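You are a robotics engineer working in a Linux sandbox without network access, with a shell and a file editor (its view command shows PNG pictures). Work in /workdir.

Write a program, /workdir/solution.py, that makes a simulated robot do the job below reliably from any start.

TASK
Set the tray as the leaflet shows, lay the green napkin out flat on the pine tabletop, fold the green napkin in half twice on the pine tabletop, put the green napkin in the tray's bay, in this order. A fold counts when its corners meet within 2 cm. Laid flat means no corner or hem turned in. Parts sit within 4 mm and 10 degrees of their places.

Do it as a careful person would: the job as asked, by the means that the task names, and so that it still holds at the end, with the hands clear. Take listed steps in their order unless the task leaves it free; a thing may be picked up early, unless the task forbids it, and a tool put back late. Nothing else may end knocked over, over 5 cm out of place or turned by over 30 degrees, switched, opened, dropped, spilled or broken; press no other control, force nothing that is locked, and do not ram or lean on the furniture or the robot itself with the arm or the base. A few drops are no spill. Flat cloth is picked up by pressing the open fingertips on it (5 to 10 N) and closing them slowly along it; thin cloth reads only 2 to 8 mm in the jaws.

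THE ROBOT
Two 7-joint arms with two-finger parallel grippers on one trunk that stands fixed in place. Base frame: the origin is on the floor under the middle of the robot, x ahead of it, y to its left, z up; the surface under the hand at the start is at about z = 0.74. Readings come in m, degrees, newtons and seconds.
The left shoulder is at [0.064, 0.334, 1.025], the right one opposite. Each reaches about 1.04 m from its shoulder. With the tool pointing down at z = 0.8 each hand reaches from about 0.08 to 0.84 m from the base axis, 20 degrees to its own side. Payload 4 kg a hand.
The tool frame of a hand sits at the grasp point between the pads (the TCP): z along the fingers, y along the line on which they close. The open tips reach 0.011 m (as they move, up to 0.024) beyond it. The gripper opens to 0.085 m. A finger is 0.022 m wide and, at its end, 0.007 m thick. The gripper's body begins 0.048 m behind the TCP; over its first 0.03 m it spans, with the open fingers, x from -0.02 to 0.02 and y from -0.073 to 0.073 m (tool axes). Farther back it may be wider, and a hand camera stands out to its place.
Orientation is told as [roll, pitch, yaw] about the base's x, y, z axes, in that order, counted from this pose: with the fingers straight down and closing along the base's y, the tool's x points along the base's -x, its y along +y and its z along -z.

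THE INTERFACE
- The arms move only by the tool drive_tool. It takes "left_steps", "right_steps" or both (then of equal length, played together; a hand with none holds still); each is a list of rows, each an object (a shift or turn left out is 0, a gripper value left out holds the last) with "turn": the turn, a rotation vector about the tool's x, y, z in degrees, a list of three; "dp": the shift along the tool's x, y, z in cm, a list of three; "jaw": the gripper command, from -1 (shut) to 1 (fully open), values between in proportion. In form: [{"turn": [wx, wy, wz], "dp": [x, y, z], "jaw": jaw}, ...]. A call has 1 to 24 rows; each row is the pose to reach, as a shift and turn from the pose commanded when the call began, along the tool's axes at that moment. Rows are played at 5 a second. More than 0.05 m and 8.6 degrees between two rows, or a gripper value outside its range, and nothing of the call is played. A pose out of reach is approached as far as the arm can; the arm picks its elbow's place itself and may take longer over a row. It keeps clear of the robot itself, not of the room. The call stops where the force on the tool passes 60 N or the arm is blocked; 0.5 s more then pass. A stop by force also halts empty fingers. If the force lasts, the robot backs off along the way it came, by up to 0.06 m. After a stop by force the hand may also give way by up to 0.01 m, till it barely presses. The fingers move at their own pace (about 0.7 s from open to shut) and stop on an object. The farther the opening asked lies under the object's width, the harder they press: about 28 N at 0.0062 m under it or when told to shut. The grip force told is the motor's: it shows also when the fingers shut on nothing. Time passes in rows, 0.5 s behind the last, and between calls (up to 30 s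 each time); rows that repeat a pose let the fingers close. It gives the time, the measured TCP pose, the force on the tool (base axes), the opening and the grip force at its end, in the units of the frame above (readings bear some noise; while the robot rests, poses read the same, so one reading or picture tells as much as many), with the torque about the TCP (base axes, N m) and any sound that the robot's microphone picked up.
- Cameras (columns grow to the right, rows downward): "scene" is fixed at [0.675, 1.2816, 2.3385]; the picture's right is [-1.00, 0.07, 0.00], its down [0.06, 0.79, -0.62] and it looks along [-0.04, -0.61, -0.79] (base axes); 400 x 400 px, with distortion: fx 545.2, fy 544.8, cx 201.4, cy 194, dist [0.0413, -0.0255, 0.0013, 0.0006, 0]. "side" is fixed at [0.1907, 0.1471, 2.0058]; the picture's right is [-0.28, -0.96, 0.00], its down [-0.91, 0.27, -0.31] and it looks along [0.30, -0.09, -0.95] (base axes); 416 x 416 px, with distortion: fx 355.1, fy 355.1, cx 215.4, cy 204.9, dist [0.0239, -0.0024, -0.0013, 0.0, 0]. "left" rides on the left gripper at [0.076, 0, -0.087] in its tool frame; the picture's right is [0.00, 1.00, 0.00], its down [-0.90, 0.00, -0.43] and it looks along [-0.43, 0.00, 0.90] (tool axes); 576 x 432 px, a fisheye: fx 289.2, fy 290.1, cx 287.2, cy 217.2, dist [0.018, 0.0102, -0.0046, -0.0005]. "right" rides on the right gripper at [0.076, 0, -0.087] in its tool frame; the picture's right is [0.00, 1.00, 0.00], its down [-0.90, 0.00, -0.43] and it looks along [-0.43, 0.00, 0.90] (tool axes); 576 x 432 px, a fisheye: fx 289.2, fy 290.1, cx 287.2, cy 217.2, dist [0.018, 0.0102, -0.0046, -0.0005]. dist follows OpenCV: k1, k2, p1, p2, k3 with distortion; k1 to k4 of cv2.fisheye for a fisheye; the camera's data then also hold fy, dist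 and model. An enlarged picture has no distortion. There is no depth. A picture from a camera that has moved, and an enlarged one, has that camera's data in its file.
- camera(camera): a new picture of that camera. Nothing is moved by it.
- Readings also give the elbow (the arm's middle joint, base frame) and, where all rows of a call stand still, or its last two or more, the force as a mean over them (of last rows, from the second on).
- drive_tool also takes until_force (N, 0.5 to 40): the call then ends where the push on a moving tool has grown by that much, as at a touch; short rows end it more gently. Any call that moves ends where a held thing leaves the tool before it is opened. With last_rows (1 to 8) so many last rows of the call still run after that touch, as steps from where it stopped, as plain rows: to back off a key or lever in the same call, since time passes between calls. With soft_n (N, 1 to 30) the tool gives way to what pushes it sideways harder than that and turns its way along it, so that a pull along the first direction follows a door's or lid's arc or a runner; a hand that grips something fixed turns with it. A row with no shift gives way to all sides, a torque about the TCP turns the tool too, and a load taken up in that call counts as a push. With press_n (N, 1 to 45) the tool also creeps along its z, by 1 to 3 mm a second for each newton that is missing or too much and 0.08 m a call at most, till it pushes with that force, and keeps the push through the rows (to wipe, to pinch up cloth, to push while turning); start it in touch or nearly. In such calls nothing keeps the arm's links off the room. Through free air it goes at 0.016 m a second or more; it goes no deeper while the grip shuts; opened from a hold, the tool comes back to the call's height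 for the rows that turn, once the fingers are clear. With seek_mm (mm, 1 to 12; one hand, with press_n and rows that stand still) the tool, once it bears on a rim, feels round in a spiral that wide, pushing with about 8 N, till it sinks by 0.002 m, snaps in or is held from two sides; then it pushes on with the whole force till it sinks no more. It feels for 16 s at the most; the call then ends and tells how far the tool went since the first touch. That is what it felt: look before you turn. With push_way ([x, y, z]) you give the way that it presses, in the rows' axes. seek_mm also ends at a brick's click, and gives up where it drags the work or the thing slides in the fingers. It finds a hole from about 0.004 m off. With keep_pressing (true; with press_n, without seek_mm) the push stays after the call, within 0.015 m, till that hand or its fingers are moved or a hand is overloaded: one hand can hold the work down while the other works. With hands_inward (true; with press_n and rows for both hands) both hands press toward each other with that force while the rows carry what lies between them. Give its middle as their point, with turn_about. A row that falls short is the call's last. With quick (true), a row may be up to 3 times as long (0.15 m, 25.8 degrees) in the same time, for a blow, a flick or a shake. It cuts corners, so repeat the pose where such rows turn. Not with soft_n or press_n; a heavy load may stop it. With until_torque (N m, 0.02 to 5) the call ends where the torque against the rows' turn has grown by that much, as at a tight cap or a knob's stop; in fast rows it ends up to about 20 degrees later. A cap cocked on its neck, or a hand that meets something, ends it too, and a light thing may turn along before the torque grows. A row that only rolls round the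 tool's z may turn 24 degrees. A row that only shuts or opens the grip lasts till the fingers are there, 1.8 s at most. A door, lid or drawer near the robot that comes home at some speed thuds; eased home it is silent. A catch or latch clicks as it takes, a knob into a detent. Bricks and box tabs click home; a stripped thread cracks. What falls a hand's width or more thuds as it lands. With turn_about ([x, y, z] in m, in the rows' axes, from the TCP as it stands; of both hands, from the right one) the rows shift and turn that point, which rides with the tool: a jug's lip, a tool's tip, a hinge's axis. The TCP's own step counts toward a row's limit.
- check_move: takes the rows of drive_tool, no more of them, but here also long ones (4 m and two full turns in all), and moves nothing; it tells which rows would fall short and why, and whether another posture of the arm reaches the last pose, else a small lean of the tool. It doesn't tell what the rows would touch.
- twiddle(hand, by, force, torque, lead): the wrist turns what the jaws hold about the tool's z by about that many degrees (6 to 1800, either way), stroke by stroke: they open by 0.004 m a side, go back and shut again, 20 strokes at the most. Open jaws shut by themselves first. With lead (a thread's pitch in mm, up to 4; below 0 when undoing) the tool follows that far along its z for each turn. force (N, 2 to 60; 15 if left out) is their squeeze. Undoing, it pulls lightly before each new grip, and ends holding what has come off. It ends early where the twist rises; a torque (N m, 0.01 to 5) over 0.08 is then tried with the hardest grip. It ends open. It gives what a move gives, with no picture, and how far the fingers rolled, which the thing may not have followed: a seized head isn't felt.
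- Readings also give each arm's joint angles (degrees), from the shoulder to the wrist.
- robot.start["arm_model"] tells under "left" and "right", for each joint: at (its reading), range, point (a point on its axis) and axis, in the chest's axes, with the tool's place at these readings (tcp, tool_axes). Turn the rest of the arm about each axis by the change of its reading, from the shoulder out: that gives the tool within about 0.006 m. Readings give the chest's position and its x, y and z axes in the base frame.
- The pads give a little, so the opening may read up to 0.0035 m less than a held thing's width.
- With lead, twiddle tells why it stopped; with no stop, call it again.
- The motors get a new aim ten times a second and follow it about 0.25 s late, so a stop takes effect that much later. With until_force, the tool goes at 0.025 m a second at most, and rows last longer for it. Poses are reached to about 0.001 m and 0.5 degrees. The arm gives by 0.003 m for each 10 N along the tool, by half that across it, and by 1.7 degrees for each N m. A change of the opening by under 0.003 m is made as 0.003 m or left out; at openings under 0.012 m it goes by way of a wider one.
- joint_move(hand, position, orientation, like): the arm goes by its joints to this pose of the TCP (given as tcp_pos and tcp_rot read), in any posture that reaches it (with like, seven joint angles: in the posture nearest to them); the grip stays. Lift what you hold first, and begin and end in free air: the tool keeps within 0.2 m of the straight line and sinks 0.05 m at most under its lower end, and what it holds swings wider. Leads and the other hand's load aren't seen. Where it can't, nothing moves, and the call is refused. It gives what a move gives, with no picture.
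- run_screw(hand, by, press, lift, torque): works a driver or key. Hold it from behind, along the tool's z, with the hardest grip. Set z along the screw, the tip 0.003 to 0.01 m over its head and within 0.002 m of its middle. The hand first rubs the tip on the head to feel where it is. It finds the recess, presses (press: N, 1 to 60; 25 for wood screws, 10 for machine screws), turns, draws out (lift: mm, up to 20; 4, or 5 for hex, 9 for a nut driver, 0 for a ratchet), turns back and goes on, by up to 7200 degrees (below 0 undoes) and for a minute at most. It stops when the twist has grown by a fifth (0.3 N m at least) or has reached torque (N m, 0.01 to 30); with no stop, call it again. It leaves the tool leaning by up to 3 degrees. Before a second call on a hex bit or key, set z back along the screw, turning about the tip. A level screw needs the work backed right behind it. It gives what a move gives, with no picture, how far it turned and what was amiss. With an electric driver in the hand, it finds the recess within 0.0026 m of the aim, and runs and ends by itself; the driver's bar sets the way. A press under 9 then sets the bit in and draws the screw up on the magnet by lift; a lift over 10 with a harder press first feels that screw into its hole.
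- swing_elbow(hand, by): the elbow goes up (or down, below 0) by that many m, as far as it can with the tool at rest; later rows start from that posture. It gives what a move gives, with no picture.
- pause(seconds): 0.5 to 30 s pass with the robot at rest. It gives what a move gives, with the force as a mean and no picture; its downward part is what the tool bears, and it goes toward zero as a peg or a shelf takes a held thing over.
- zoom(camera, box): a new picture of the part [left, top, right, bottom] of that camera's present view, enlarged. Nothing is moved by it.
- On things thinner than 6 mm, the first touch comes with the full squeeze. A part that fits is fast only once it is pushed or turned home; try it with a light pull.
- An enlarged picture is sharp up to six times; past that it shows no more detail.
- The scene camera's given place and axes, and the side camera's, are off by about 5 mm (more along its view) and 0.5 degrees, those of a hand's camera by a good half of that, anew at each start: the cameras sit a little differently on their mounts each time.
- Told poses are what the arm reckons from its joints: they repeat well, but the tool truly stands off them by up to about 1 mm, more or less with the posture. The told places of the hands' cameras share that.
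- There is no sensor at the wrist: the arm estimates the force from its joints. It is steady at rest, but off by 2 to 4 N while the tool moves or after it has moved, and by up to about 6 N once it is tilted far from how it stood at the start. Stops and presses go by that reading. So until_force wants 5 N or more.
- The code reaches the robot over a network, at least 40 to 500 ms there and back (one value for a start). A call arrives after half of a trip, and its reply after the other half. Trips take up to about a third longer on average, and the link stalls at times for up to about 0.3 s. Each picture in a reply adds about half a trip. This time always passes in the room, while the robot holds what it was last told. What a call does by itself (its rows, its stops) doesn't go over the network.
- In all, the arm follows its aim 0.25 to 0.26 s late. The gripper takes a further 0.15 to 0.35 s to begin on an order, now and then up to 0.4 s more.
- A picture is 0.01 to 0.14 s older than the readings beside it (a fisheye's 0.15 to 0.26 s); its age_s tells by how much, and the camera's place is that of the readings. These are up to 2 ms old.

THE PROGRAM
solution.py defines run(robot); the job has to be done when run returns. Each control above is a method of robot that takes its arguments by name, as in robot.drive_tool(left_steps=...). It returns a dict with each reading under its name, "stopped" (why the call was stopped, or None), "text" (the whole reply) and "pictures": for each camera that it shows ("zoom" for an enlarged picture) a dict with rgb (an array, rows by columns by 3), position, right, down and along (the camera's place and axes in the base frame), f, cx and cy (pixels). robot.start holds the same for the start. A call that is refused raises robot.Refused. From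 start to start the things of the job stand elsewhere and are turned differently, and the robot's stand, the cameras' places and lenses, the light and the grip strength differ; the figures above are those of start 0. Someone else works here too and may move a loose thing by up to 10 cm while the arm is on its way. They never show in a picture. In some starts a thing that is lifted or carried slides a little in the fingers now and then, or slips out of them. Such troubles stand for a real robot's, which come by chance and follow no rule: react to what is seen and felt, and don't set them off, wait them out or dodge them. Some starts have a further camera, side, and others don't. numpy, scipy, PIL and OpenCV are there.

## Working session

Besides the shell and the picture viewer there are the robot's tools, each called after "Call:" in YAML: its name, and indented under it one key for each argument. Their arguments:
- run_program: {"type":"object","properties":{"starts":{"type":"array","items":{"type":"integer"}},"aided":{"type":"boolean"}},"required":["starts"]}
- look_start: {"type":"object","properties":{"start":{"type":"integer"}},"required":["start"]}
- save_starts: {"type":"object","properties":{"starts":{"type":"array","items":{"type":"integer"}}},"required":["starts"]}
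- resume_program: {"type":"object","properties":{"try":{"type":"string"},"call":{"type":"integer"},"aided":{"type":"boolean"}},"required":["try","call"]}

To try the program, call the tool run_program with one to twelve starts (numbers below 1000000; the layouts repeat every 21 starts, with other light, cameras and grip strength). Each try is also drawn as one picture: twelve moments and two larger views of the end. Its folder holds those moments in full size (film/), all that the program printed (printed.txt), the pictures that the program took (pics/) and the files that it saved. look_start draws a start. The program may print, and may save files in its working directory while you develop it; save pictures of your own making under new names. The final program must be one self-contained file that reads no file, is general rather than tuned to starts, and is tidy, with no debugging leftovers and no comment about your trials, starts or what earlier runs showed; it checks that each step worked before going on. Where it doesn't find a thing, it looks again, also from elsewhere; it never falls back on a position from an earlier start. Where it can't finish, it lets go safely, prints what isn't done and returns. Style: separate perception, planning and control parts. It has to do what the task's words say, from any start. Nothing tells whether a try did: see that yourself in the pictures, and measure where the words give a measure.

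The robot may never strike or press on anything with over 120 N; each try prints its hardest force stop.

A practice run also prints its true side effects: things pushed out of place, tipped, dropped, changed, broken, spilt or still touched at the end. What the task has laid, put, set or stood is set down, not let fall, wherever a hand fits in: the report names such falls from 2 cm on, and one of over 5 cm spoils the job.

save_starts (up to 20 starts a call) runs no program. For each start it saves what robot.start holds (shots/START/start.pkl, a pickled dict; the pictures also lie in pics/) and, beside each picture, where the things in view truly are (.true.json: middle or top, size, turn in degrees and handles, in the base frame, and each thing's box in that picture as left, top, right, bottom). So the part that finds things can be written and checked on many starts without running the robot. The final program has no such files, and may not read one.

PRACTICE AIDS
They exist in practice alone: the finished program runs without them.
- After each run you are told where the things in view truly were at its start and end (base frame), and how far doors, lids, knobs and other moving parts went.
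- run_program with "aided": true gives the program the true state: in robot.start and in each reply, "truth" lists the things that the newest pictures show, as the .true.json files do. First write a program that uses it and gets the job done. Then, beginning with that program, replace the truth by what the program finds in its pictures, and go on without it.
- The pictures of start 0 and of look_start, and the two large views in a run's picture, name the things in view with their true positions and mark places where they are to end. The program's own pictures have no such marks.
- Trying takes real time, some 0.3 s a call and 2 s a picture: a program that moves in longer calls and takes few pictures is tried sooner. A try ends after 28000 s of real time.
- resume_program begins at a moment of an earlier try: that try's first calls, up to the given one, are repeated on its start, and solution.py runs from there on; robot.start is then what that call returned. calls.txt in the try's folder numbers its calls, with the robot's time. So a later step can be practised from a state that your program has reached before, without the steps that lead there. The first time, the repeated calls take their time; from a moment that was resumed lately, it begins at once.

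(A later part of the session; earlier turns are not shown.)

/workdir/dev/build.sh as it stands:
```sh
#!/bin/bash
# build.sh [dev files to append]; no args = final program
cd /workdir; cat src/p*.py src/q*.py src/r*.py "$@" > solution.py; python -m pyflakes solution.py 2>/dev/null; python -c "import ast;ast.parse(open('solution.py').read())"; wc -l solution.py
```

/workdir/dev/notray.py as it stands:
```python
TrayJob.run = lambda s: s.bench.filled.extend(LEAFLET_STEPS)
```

```bash
cd /workdir; cat src/q2_grasps.py; cat src/r2_bench.py
```

```text
def hand_points(gap):
    """Points on the outside of the hand, its camera and the wrist, in the hand's own axes."""
    wrist = [ring(radius, -back, 12) for back, radius in ((0.10, 0.05), (0.14, 0.055), (0.19, 0.065), (0.25, 0.05), (0.31, 0.06))]
    return np.vstack(hand_pieces(gap) + wrist + [CAMERA_SEAT + box((0.023, 0.022), [-0.03, 0.015])])


@dataclass(frozen=True)
class Solid:
    """An upright box with rounded corners. Without sides it is a cylinder, with a taper a wedge."""
    frame: Frame
    half: tuple
    radius: float
    top: float
    taper: float = 0.0

    def beside(self, points):
        """How far points lie to the side of it."""
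        outside = abs(self.frame.local(points)) - self.half
        outside[..., 0] = (outside[..., 0] + self.taper * (points[..., 2] - TABLE_Z)) / np.hypot(1, self.taper)
        return norm(np.maximum(outside, 0)) + np.minimum(outside.max(-1), 0) - self.radius

    def distance(self, points):
        flat, above = self.beside(points), points[..., 2] - self.top
        return np.hypot(np.maximum(flat, 0), np.maximum(above, 0)) + np.minimum(np.maximum(flat, above), 0)


def tray_solids(tray):
    """The tray's floor, the block that holds the seats, and the three walls of the bay."""
    def slab(low, high, top=TRAY_TOP):
        return Solid(Frame(*tray.point(np.add(low, high) / 2, 0)[:2], tray.yaw), np.subtract(high, low) / 2, 0, top)

    (x, y), (near, right), (far, left) = TRAY_HALF, BAY_CENTRE - BAY_HALF, BAY_CENTRE + BAY_HALF
    return [slab((-x, -y), (x, y), BAY_Z), slab((far, -y), (x, y)), slab((-x, -y), (near, y)), slab((-x, -y), (x, right)), slab((-x, left), (x, y))]


def hull_of(kind):
    """Points round the foot and the top of a part."""
    if kind is CARD:
        return np.array([(0, y, z) for y in np.linspace(-1, 1, 7) * CARD.radius for z in (0, CARD.height)])
    return np.vstack([ring(kind.radius, z, 12) for z in (0, kind.height)] + [np.zeros(3)])


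def solid_of(part):
    top = part.points(shape_of(part.kind))[:, 2].max()
    if part.kind is CARD:
        return Solid(Frame(*part.foot[:2], part.yaw), (0.001, CARD.radius), 0, top)
    return Solid(Frame(*part.middle[:2], part.yaw), (part.toppled * part.kind.height / 3, 0), part.kind.radius, top)


def leaflet_solid(corner):
    middle = Frame(*corner.point(LEAFLET_HALF, 0)[:2], corner.yaw)
    return Solid(middle, LEAFLET_HALF, 0, TABLE_Z + LEAFLET_HEIGHT, LEAFLET_HALF[0] / LEAFLET_HEIGHT)


def wall_beyond(right_edge):
    return Solid(Frame(0, right_edge - WALL_GAP - 1, 0), (2, 1), 0, 2)


def clearance(hand, q, outline, solids):
    """How far a hand and its elbow keep from the solids. The arm swings its elbow to the right as the hand turns left."""
    elbow = elbow_of(hand, q)
    elbow[1] -= ELBOW_ROOM + 0.0008 * max(0, q[3] - bearing(elbow - SHOULDER[hand]))
    points = np.vstack([q[:3] + outline @ tool_axes(q).T, elbow])
    return min(points[:, 2].min() - TABLE_Z + 0.008, *(solid.distance(points).min() for solid in solids))


def route(hand, start, goal, outline, solids):
    """Way points for a hand that keep it clear of the solids, by as small a detour as will do."""
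    def cost(way):
        poses = np.vstack([np.linspace(a, b, 7)[1:] for a, b in zip([start] + way, way)])
        crowding = sum(max(0, 0.02 - clearance(hand, q, outline, solids)) for q in poses) / len(way)
        strain = max(arm_strain(hand, q) for q in poses)
        return 20 * crowding + norm(np.diff([start] + way, axis=0)[:, :3]).sum() + 10 * max(0, strain - 1)

    detours = [np.array([-back, 0, rise]) for back in (0, 0.05, 0.10, 0.16) for rise in (0, 0.05, 0.10)][1:]
    if cost([goal]) < norm((goal - start)[:3]) + 0.02:
        return [goal]
    return min([[goal]] + [[shifted((start + goal) / 2, detour), goal] for detour in detours]
               + [[shifted(start, detour), shifted(goal, detour), goal] for detour in detours], key=cost)


def low_route(start, goal, outline, held, solids, edges):
    """Way points that carry a held part round or just over the solids and away from the table's near and right edges,
    so that it has not far to fall. Under it there is always room to slide down a little in the fingers."""
    length = norm((goal - start)[:2])
    share = np.linspace(0, 1, 4 + int(length / 0.012))[:, None]
    straight, aside = start + share * (goal - start), np.r_[unit(bearing(goal - start) + 90), 0, 0, 0]
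    turned = np.array([tool_axes(q).T for q in straight])
    sag = (HEADROOM - 0.008) * UP
    offsets = np.concatenate([outline @ turned, held.points(hull_of(held.kind)) @ turned - sag], axis=1)
    low, tall = ([solid for solid in solids if (solid.top > TABLE_Z + 0.15) == high] for high in (False, True))
    ways = []
    for bow, twist in product(np.linspace(-0.12, 0.12, 9), np.linspace(-0.05, 0.05, 5)):
        way = straight + aside * min(1, length / 0.2) * (bow * np.sin(np.pi * share) + twist * np.sin(2 * np.pi * share))
        points = way[:, None, :3] + offsets
        floor = np.max([np.where(solid.beside(points) < 0.011, solid.top, TABLE_Z) for solid in low], axis=0)
        heights = (floor - offsets[..., 2]).max(1) + 0.008
        heights = np.minimum(np.maximum.accumulate(heights), np.maximum.accumulate(heights[::-1])[::-1])
        steps = np.r_[0, norm(np.diff(way[:, :2], axis=0))]
        way[:, 2] = (ndimage.maximum_filter1d(heights, 3) - abs(steps.cumsum()[:, None] - steps.cumsum())).max(1)
        feet = way[:, :3] + held.foot @ turned
        exposed = np.clip(1 - (feet[:, :2] - edges).min(1) / 0.1, 0, None)
        ways.append((steps @ (((feet[:, 2] - TABLE_Z) / 0.05) ** 2 + 0.3 + 4 * exposed), way))
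    best, least = None, np.inf
    for cost, way in sorted(ways, key=lambda pair: pair[0]):
        if cost < least:
            cost += sum(40 * max(0, 0.012 - clearance('right', q, outline, tall)) + 10 * max(0, arm_strain('right', q) - 1) for q in way[::2])
            if cost < least:
                best, least = way, cost
    return np.vstack([best, goal])


@dataclass(frozen=True)
class Grasp:
    """How the hand takes a part: the width between its pads, its heading at the pick, its pitch, its turn on the way,
    the play between the part and the open pads, how much nearer to the part's foot it grips than is usual for
    the kind, and by how much the width may be off."""
    width: float
    heading: float
    pitch: float
    turn: float = 0.0
    play: float = 0.011
    lower: float = 0.0
    leeway: float = 0.004

    @property
    def open_gap(self):
        return max(self.width + self.play, 0.02)

    @property
    def loose_gap(self):
        return max(self.width + 0.006, 0.013)

    def pose(self, part):
        return tips_at(part.points((part.kind.grip - self.lower) * UP), self.heading, self.pitch * unit(self.heading), self.width,
                       inset=0.007 if part.toppled else 0.011)


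def stance_cost(q, outline, solids):
    """How awkward a pose is for taking or setting down a part; infinite where the arm or the neighbours forbid it."""
    strain = max(arm_strain('right', shifted(q, rise * UP)) for rise in (0, CARRY_RISE))
    if strain >= 1:
        return np.inf
    room = clearance('right', q, outline, solids)
    return np.inf if room < 0.002 else strain ** 2 + 4 * max(0, 1 - room / 0.012) ** 2


def plan_grasp(part, goal, solids):
    """The least awkward grasp that serves both to pick a part up and to set it down at its goal, or None.
    A card may be taken by its edges or by its faces."""
    ways = [(2 * part.kind.radius, np.r_[-150:181:10])]
    if part.kind is CARD:
        ways = [(2 * CARD.radius, part.yaw + np.r_[-180, 0, 180]), (0.002, part.yaw + np.r_[-90, 90])]
    turn = wrap(goal.yaw - part.yaw)
    turns = [turn, turn - 360 * np.sign(turn)] if part.kind is CARD or part.kind.grooves else [None]
    best, least = None, np.inf
    for pitch, (width, headings) in product((0, -10, -20, 10, -28, 20, -35, -42, 30, 38, -50, -57), ways):
        cost = (pitch / 25) ** 2 * (2 if pitch > 0 else 1)
        if cost >= least:
            continue
        grasps = [Grasp(width, heading, pitch) for heading in headings]
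        pick_outline, place_outline = hand_points(grasps[0].open_gap), hand_points(grasps[0].loose_gap)
        picks = np.array([stance_cost(grasp.pose(part), pick_outline, solids) for grasp in grasps])
        for turn in turns:
            ends = headings + (turn or 0)
            places = np.array([stance_cost(Grasp(width, heading, pitch).pose(goal), place_outline, solids) for heading in ends])
            total = cost + picks[:, None] + places + (abs(ends - headings[:, None]) + abs(ends - goal.yaw)) / 200
            if turn is not None:
                total = np.where(np.eye(len(headings)), total, np.inf)
            i, j = argmax(-total)
            if total[i, j] < least:
                best, least = replace(grasps[i], turn=ends[j] - headings[i]), total[i, j]
    return best


def plan_fetch(part, solids):
    """The least awkward grasp with which a round part can be taken as it stands or lies, or None. A toppled one
    is taken by its sides or else by its ends."""
    kind, width = part.kind, 2 * part.kind.radius
    middle = part.toppled * (kind.grip - kind.height / 2)
    ways = [(0.0, Grasp(width, heading, 0, lower=middle, leeway=0.008)) for heading in np.r_[-150:181:15]]
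    if part.toppled and not kind.grooves:
        ways = [(abs(slew) / 15 + 20 * abs(shift), Grasp(width, part.yaw + turn + slew, 0, lower=middle + shift))
                for turn, slew, shift in product((-180, 0, 180), (0, -15, 15), np.r_[0, -0.3, 0.3] * kind.height)]
        ways += [(0.5, Grasp(kind.height, part.yaw + turn, 0, play=0.013, lower=middle, leeway=0.008)) for turn in (-270, -90, 90, 270)]
    best, least = None, np.inf
    for pitch, (cost, grasp) in product((0, -12, 12, -24, 24, -36, 36), ways):
        grasp, cost = replace(grasp, pitch=pitch), cost + abs(pitch) / 30 + abs(grasp.heading) / 200
        if cost < least:
            cost += stance_cost(grasp.pose(part), hand_points(grasp.open_gap), solids)
            if cost < least:
                best, least = grasp, cost
    return best


def plan_stand(held, start, gap, tray, solids, lying=False):
    """The least awkward pose in which a hand that comes from a start has its part in the bay, and its cost. The part
    is upright there, or else lies crosswise, so that the hand can come at it from either end."""
    kind, outline, yaw = held.kind, hand_points(gap), in_room(held, start).yaw
    solids = solids + [Solid(Frame(*REST['left'][:2], 0), (0, 0), 0.1, 2)]
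    best, least = None, np.inf
    for turn, x, y in product(sorted(np.r_[-180:181:20], key=abs), (0, -0.05, 0.05), (0, -0.05, 0.05)):
        part = Part(kind, tray.point(BAY_CENTRE + [x, y], BAY_Z + lying * (kind.radius - kind.height / 2)), np.eye(3))
        q = pose_for(held, laid(part, yaw + turn, 90 * lying), start[3] + turn)
        cost = abs(turn) / 150 + max(0, q[3]) / 250 + 3 * norm((q - start)[:2]) + 4 * np.hypot(x, y)
        cost += lying * abs(wrap(yaw + turn - 90, 180)) / 30
        if cost < least:
            cost += stance_cost(q, outline, solids)
        if cost < least:
            cost += sum(10 * max(0, arm_strain('right', shifted(way, 0.04 * UP)) - 0.9) for way in np.linspace(start, q, 7))
            if cost < least:
                best, least = q, cost
    return best, least


def plan_righting(part, tray, solids):
    """The least awkward grasp across a toppled part with which the hand can stand it up in the bay, or None. The camera's
    side is toward the part's top, so that it ends uppermost."""
    best, least = None, np.inf
    for pitch, winding, slew, play in product((22, 30, 14, 36, 8), (0, -360, 360), (0, -12, 12), (0.02, 0.011)):
        grasp = Grasp(2 * part.kind.radius, part.yaw + winding + slew, pitch, play=play)
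        aligned = laid(part, part.yaw + slew, part.tilt)
        cost = abs(slew) / 6 + 0.01 / play + stance_cost(grasp.pose(part), hand_points(grasp.open_gap), solids)
        if cost < least:
            cost += plan_stand(in_hand(aligned, grasp.pose(part)), grasp.pose(part), grasp.loose_gap, tray, solids)[1]
            if cost < least:
                best, least = grasp, cost
    return best


def in_hand(part, q):
    """A part's place in the axes of a hand that holds it."""
    axes = tool_axes(q)
    return replace(part, foot=(part.foot - q[:3]) @ axes, axes=axes.T @ part.axes)


def in_room(held, q):
    axes = tool_axes(q)
    return replace(held, foot=q[:3] + axes @ held.foot, axes=axes @ held.axes)


def pose_for(held, goal, near_heading):
    """The pose that brings a held part to a goal."""
    axes = goal.axes @ held.axes.T
    return pose_of(goal.foot - axes @ held.foot, axes, near_heading)


class Bench:
    """Takes the cameras to where they see things, and keeps what they have shown of the table."""

    def __init__(self, arms):
        self.arms = arms
        self.tray = self.leaflet = self.card_block = self.near_edge = self.right_edge = None
        self.loose, self.filled, self.stray = [], [], None

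    def solids(self, but=None):
        """Everything that the hands have to keep clear of."""
        solids = tray_solids(self.tray)
        solids += [solid_of(part) for part in self.loose + [place.part(self.tray) for place in self.filled] if part is not but]
        if self.card_block:
            solids.append(Solid(self.card_block, CARD_BLOCK_HALF, 0, CARD_BLOCK_TOP))
        if self.leaflet:
            solids.append(leaflet_solid(self.leaflet))
        if self.right_edge is not None:
            solids.append(wall_beyond(self.right_edge))
        return solids

    def travel(self, hand, q, gap):
        """Moves an empty hand round what stands in its way."""
        for goal in route(hand, self.arms.pose(hand), q, hand_points(gap), self.solids()):
            for stage in np.linspace(self.arms.pose(hand), goal, self.stages(hand, goal) + 1)[1:]:
                self.mind_elbow(hand)
                self.arms.move({hand: stage}, gap, hold=1)

    def stages(self, hand, goal):
        """In how many stages a hand goes to a goal. The elbow swings aside as the hand turns, so near the wall they are short."""
        roll = abs(posture(hand, goal)[0] - posture(hand, self.arms.pose(hand))[0])[6]
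        return 1 + int(0.003 * roll / max(0.06, self.elbow_room(elbow_of(hand, goal))))

    def elbow_room(self, elbow):
        return np.inf if self.right_edge is None else elbow[1] - ELBOW_ROOM - self.right_edge + WALL_GAP

    def mind_elbow(self, hand):
        self.arms.raise_elbow(hand, 0.02 if self.elbow_room(self.arms.reading[hand + '_elbow']) < 0.075 else 0.07)

    def view(self, hand, points, height, heading=0):
        outline, solids = hand_points(FULL_GAP), self.solids()
        for rise, turn in product((0, 0.05, 0.12), (0, -45, 45)):
            q = view_pose(hand, points, height + rise, heading + turn, lambda q: clearance(hand, q, outline, solids))
            if q is not None:
                return self.travel(hand, q, FULL_GAP)
        raise Trouble(f'the {hand} hand cannot get a view of {np.mean(points, axis=0).round(2)}')

    def park(self, hand):
        self.travel(hand, REST[hand], FULL_GAP)

    def get_bearings(self):
        """Finds the tray, the leaflet and the table's edges, and corrects the seats of both cameras on the tray."""
        for hand in HANDS:
            self.arms.reseat(hand, REST[hand])
        pictures = [self.locate_tray()]
        beside = self.tray.point((0, -TRAY_HALF[1] - 0.14), TABLE_Z)
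        for offset in ((-0.08, 0), (0.18, 0), (0.10, -0.05), (-0.15, -0.05)):
            self.view('right', square(beside + np.r_[offset, 0], 0.14), 0.39)
            pictures.append(self.arms.look('right'))
            self.leaflet = find_leaflet(pictures[-1], self.tray) if offset[0] > 0 else self.leaflet
            edges = self._edges(pictures, beside)
            if self.leaflet and edges:
                break
        else:
            raise Trouble("the leaflet or the table's edges were not found")
        self.near_edge, self.right_edge = edges
        self.correct_camera('right', pictures, [(0.19, 0), (0.28, -70)])
        self.near_edge, self.right_edge = self._edges(pictures, beside) or edges
        self.view('left', square(self.tray.point((0, 0.15), TABLE_Z), 0.2), 0.40)
        self.correct_camera('left', [self.arms.look('left')], [(0.18, -20)])

    def correct_camera(self, hand, pictures, views):
        """Adds close pictures of the tray, from some heights and headings, to those at hand and calibrates on them all."""
        points = self.tray.point((0.115, 0), TRAY_TOP) + box((0.075, 0.125), [0])
        for rise in (0, 0.03, 0.06):
            close = []
            for height, heading in views:
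                self.view(hand, points, height + rise, heading)
                close.append(self.arms.zoom(hand, points))
            tray, support = calibrate(pictures + close, self.tray, movable=hand == 'right')
            if support > 0.4:
                self.tray = tray
                return self.park(hand)
        raise Trouble(f"the {hand} camera's pictures of the tray do not agree")

    def locate_tray(self):
        """Looks over the table from above until the tray shows; returns that picture."""
        for x, y in ((0.45, -0.25), (0.55, -0.10), (0.35, -0.10), (0.50, -0.40)):
            self.arms.move({'right': pose([x, y, 1.15], 0, (-15, 0))}, hold=1)
            picture = self.arms.look('right')
            tray = find_tray(picture)
            if tray:
                self.tray = tray
                return picture
        raise Trouble('the tray was not found')

    def check_tray(self, picture, spot):
        """Takes the tray's place anew from a close picture of a spot on it; tells whether it showed where it was thought to be."""
        tray, support = refit_tray(picture, self.tray, spot)
        if support > 0.25:
            self.tray = tray
        return support > 0.25

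    def inspect(self, centre, half, height, heading=0):
        """Looks at a level square; notes and returns the parts that stand there. A kind that has strayed is also looked
        for in the tray and on its side."""
        points = square(centre, half + 0.02, 0.06)
        self.view('right', points, height, heading)
        picture = self.arms.zoom('right', points)
        found = [part for part in spot_all(picture, centre, half)
                 if self._possible(part) and (abs(self.tray.local(part.foot)) > TRAY_HALF + 0.012).any()]
        if self.stray:
            seated = [place.part(self.tray) for place in self.filled if (place.kind, self.stray) != (CUP, CANDLE)]
            for spot in (spot_in_tray, spot_toppled):
                for part in spot(picture, self.stray, centre, half, self.tray):
                    if apart(part, seated + found) and self._possible(part):
                        found.append(part)
        self.loose = found + [part for part in self.loose if apart(part, found)]
        self.card_block = next((Frame(*part.foot[:2], part.yaw) for part in found if abs(part.foot[2] - CARD_FOOT) < 0.001), self.card_block)
        return found

    def missing(self):
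        """The kinds of those parts that are neither set nor known to stand anywhere."""
        return set(Counter(place.kind for place in LEAFLET_STEPS[len(self.filled):]) - Counter(part.kind for part in self.loose))

    def search(self):
        """Inspects the table square by square, beginning beside the tray, until no part is missing. Further rounds
        look from other places and closer."""
        for xs, ys, height, heading in (((0.12, 0.30, 0.48), (0.17, 0.41), 0.37, 0),
                                        ((0.09, 0.21, 0.39, 0.53), (0.11, 0.29, 0.47, 0.65), 0.32, 0),
                                        ((0.09, 0.24, 0.39, 0.54), (0.09, 0.24, 0.39), 0.24, -45)):
            for y, x in product(ys, xs):
                if not self.missing():
                    return
                with suppress(Trouble):
                    self.inspect(np.array([self.near_edge + x, self.right_edge + y, TABLE_Z]), height * 0.38, height, heading)

    def _possible(self, part):
        """Whether a find can be a part, rather than a print on the leaflet or something beyond the table."""
        return leaflet_solid(self.leaflet).beside(part.middle) > 0.005 and (part.middle[:2] > (self.near_edge, self.right_edge)).all()

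    @staticmethod
    def _edges(pictures, origin):
        near, right = table_edge(pictures, origin, 180, 0.13), table_edge(pictures, origin, -90, 0.2)
        return near and right and (origin[0] - near, origin[1] - right)
```

```bash
cd /workdir; grep -h -o -E "^[a-z]+ k[0-9]+.*LOST at[^)]*\)" runs/0[3-5]*/log.txt | sed -E 's/^([a-z]+) .*LOST/\1 LOST/' | cut -c1-120 | sort | awk '{print}' | head -50; echo; ls -d runs/0[3-5]*/ | wc -l; for f in runs/0[3-5]*/log.txt; do grep -c "^thancar k" $f; done | grep -v '^0' | wc -l; sed -n '/^def spot_toppled/,/^def top_signs/p' src/p3_parts.py
```

```text
coppcup LOST at [-12, 0, 31] gap 0.0447 [([218, -230, 20], 0)
coppcup LOST at [-12, 0, 32] gap 0.0449 [([-10, -5, 57], 22)
coppcup LOST at [-12, 0, 32] gap 0.0453 [([-12, 0, 51], 1)
coppcup LOST at [-12, 0, 32] gap 0.0456 [([-11, 0, 50], 1)
coppcup LOST at [-13, 0, 32] gap 0.0461 [([138, 74, 36], 0)
coppcup LOST at [-13, 1, 32] gap 0.0446 [([-12, 1, 49], 4)
coppcup LOST at [-14, 0, 32] gap 0.0452 [([138, 73, 36], 0)
coppcup LOST at [-54, -38, 47] gap 0.0452 [([-55, -34, 67], 16)
coppcup LOST at [-63, 0, 32] gap 0.0456 [([137, 72, 36], 0)
coppcup LOST at [-63, 1, 32] gap 0.0446 [([140, 72, 36], 0)
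coppcup LOST at [-64, -1, 30] gap 0.0455 [([-63, -1, 49], 0)
coppcup LOST at [-65, 50, 28] gap 0.0448 [([-61, 49, 52], 1)
coppcup LOST at [103, -141, 156] gap 0.0 [([140, 72, 36], 0)
coppcup LOST at [112, -2, 105] [([347, -331, -720], 0)
coppcup LOST at [117, -70, 156] gap 0.0 [([141, 73, 36], 0)
coppcup LOST at [125, -189, 130] gap 0.0 [([137, 73, 36], 0)
coppcup LOST at [137, 74, 49] [([140, 73, 36], 0)
coppcup LOST at [138, 75, 50] gap 0.032 [([141, 45, 47], 4)
coppcup LOST at [140, -96, 156] gap 0.0 [([140, 72, 36], 0)
coppcup LOST at [141, -96, 156] gap 0.0 [([139, 74, 36], 0)
coppcup LOST at [147, -250, 25] gap 0.0341 [([141, 74, 36], 0)
coppcup LOST at [155, -127, 50] gap 0.0248 [([141, 74, 36], 0)
coppcup LOST at [172, -53, 155] gap 0.0 [([171, -90, 49], 90)
coppcup LOST at [176, -75, 157] gap 0.0 [([151, -53, 49], 90)
coppcup LOST at [249, -154, 27] gap 0.0 [([264, -168, 20], 0)
coppcup LOST at [70, -79, 157] gap 0.0 [([137, 74, 36], 0)
coppcup LOST at [73, -66, 157] gap 0.0 [([139, 73, 36], 0)
oranpum LOST at [-1, -17, 130] gap 0.0 [([-2, -50, 27], 83)
oranpum LOST at [-12, -49, 32] gap 0.037 [([-11, -52, 52], 4)
oranpum LOST at [-13, 0, 31] gap 0.0368 [([-12, -1, 53], 10)
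oranpum LOST at [-17, -137, 149] gap 0.0 [([-17, -138, 21], 0)
oranpum LOST at [-62, -204, 125] gap 0.0 [([-52, -190, 22], 60)
oranpum LOST at [0, -172, 25] gap 0.0 [([24, -170, 19], 82)
oranpum LOST at [58, -67, 49] gap 0.0 [([-18, -23, 29], 65)
oranpum LOST at [74, -39, 149] gap 0.0 [([82, -29, 37], 0)
peppsha LOST at [-63, 0, 32] gap 0.0328 [([-62, 0, 61], 8)
peppsha LOST at [-99, -215, 120] gap 0.0 [([-64, -217, 16], 90)
peppsha LOST at [29, -184, 121] gap 0.0 [([57, -213, 16], 90)
saltsha LOST at [-1, -131, 122] gap 0.0 [([22, -160, 16], 90)
saltsha LOST at [-13, 1, 32] gap 0.0316 [([-13, 1, 60], 2)
saltsha LOST at [-155, -297, 122] gap 0.0 [([-143, -264, 16], 90)
saltsha LOST at [-18, -12, 150] gap 0.0314 [([-19, -29, 172], 33)
saltsha LOST at [-6, -191, 120] gap 0.0 [([-12, -150, 16], 90)
saltsha LOST at [-62, 0, 31] gap 0.0316 [([-63, 0, 61], 0)
saltsha LOST at [-62, 50, 32] gap 0.0315 [([-63, 50, 61], 3)
saltsha LOST at [-63, 0, 32] gap 0.0316 [([-63, 0, 60], 2)
saltsha LOST at [16, -278, 24] gap 0.0252 [([17, -282, 30], 2)
saltsha LOST at [17, -90, 50] gap 0.0 [([68, -167, 16], 90)
saltsha LOST at [73, 75, 49] gap 0.0 [([-12, 67, 24], 90)
thancar LOST at [-63, 0, 32] gap 0.058 [([-60, 0, 62], 1)

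237
101
def spot_toppled(picture, kind, centre, half, tray):
    """Parts of a kind that lie on their side on the table or in the tray, the surest first."""
    length, tint, slews = (JAR_HEIGHT, JAR_TINT, np.r_[-16:17:4]) if kind in (SALT, PEPPER) else (kind.height, kind.tint, [0])
    turns, template = ([0], disc_template(kind.radius)) if kind.grooves else (np.r_[0:180:6], oblong_template(length / 2, kind.radius))
    found = []
    for level in (TABLE_Z, BAY_Z, TRAY_TOP):
        for point, turn, score in matches(picture, tint, np.r_[centre[:2], level + kind.radius], half, turns, template):
            floor = floor_at(tray.local(point), kind)
            if score < 0.5 or level != (TRAY_TOP if floor == SEAT_Z else floor):
                continue
            if kind.grooves:
                lies = ways_to_lie(pumpkin_lie(picture, kind, point))
            else:
                lies = [Part(kind, point - unit(yaw) * length / 2, yaw_axes(yaw, 90)) for yaw in turn + np.r_[slews, np.add(slews, 180)]]
            signs = [top_signs(picture, lie) for lie in lies]
            part = lies[int(signs[0] < 1) if lies[0].tilt < 72 else np.argmax(signs)]
            if part.toppled and (kind is CUP or kind.grooves or max(signs) > 0.8):
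                found.append(replace(part, support=score))
    return sorted(found, key=lambda part: -part.support)


def spot_all(picture, centre, half):
    """All parts that stand within a square on the table. Kinds that others can be taken for come first."""
    found = []
    for kind in (CUP, ORANGE_PUMPKIN, SALT, CANDLE, WHITE_PUMPKIN, CARD):
        for part in spot_parts(picture, kind, np.r_[centre[:2], CARD_FOOT if kind is CARD else TABLE_Z], half):
            if apart(part, found):
                found.append(replace(part, kind=PEPPER) if kind is SALT and shaker_brightness(picture, part) < -0.35 else part)
    return found


def spot_in_tray(picture, kind, centre, half, tray):
    """Parts of a kind that stand on the tray, in its bay or in one of its seats."""
    found = []
    for level in (SEAT_Z,) if kind is CARD else (SEAT_Z, TRAY_TOP, BAY_Z):
        for part in spot_parts(picture, kind, np.r_[centre[:2], level], half):
            if floor_at(tray.local(part.foot), kind) == level and apart(part, found):
                found.append(part)
    return found


def apart(part, others):
    return all(norm((part.middle - other.middle)[:2]) > 0.025 for other in others)


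def floor_at(spot, kind):
    """The height of what a part of a kind stands on, at a spot given in the tray's axes."""
    if (abs(spot) > TRAY_HALF + 0.005).any():
        return TABLE_Z
    if (abs(spot - BAY_CENTRE) < BAY_HALF).all():
        return BAY_Z
    seats = [(*SLOT, CARD.radius + 0.002)] if kind is CARD else WELLS
    return SEAT_Z if any(norm(spot - (x, y)) < radius - kind.radius + 0.003 for x, y, radius in seats) else TRAY_TOP


def fit_held(picture, part):
    """A part's place in the fingers near a guess. Its height is kept unless its size shows that it has slid down."""
    turning = [0, 1.5, 4] if part.kind is CARD else [0, 0, 0]
    fits = [fit_part(picture, replace(part, foot=part.foot - slide * UP), [0.002, 0.002, 0.01, *turning], 0.004)
            for slide in (0, 0.007, 0.014, 0.021)]
    fitted = max(fits, key=lambda fit: fit.support + 3 * fit.foot[2])
    if fitted.foot[2] > part.foot[2] - 0.003:
        fitted = fit_part(picture, part, [0.002, 0.002, 0, *turning], 0.004)
    return replace(fitted, axes=yaw_axes(fitted.yaw))


def fit_seated(picture, place, tray):
    """The part that shows in a seat, and whether it sits there as it should. The card has some play in its slot."""
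    goal, fits = place.part(tray), []
    for lean in (0, -5, 5) if goal.kind is CARD else (0,):
        guess = replace(goal, axes=yaw_axes(goal.yaw, lean))
        part = fit_part(picture, guess, [0.005, 0.005, 0, 0, 0, 5 * (goal.kind is CARD)], 0.004, place.rim - place.floor)
        if part.kind.grooves:
            part = replace(part, axes=yaw_axes(pumpkin_turn(picture, part, goal.yaw)))
        part = replace(part, support=part.support * stands(picture, part))
        shows = part.support > (0.75 if goal.kind in (CARD, CUP) else 0.5)
        fits.append((part, shows and norm(part.foot - goal.foot) < 0.0035 and abs(wrap(part.yaw - goal.yaw)) < 7))
    return max(fits, key=lambda fit: (fit[1], fit[0].support))
```

```bash
cd /workdir/dev; python mock.py dbg.py cl.py notray.py 2>&1 | tail -3 | cut -c1-200; cd ..; dev/build.sh dev/dbg.py dev/cl.py
```

```text
second_fold k9 E228 | S [210, 373] 0 [350, 175] rag 0 ov [-35, -35] E171 | S [158, 373] 0 [350, 175] rag 0 ov [17, 17] cnr -17 E303 F 0 0 hem [2.0, 2.0]  cnr 245 J 53 -20 76 E349 | S [160, 373] 0 [175
put_in_bay k15 E196 | S [150, 373] 0 [175, 175] rag 0 ov [-62, -62] E157 | S [66, 373] 0 [175, 175] rag 0 ov [22, 22] cnr -22 E311 F 0 0 hem [2.0, 2.0]  J 53 -20 76 t167 n131
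end t 167.50000000000003 cpu 10 elbow y -0.249
2162 solution.py
```

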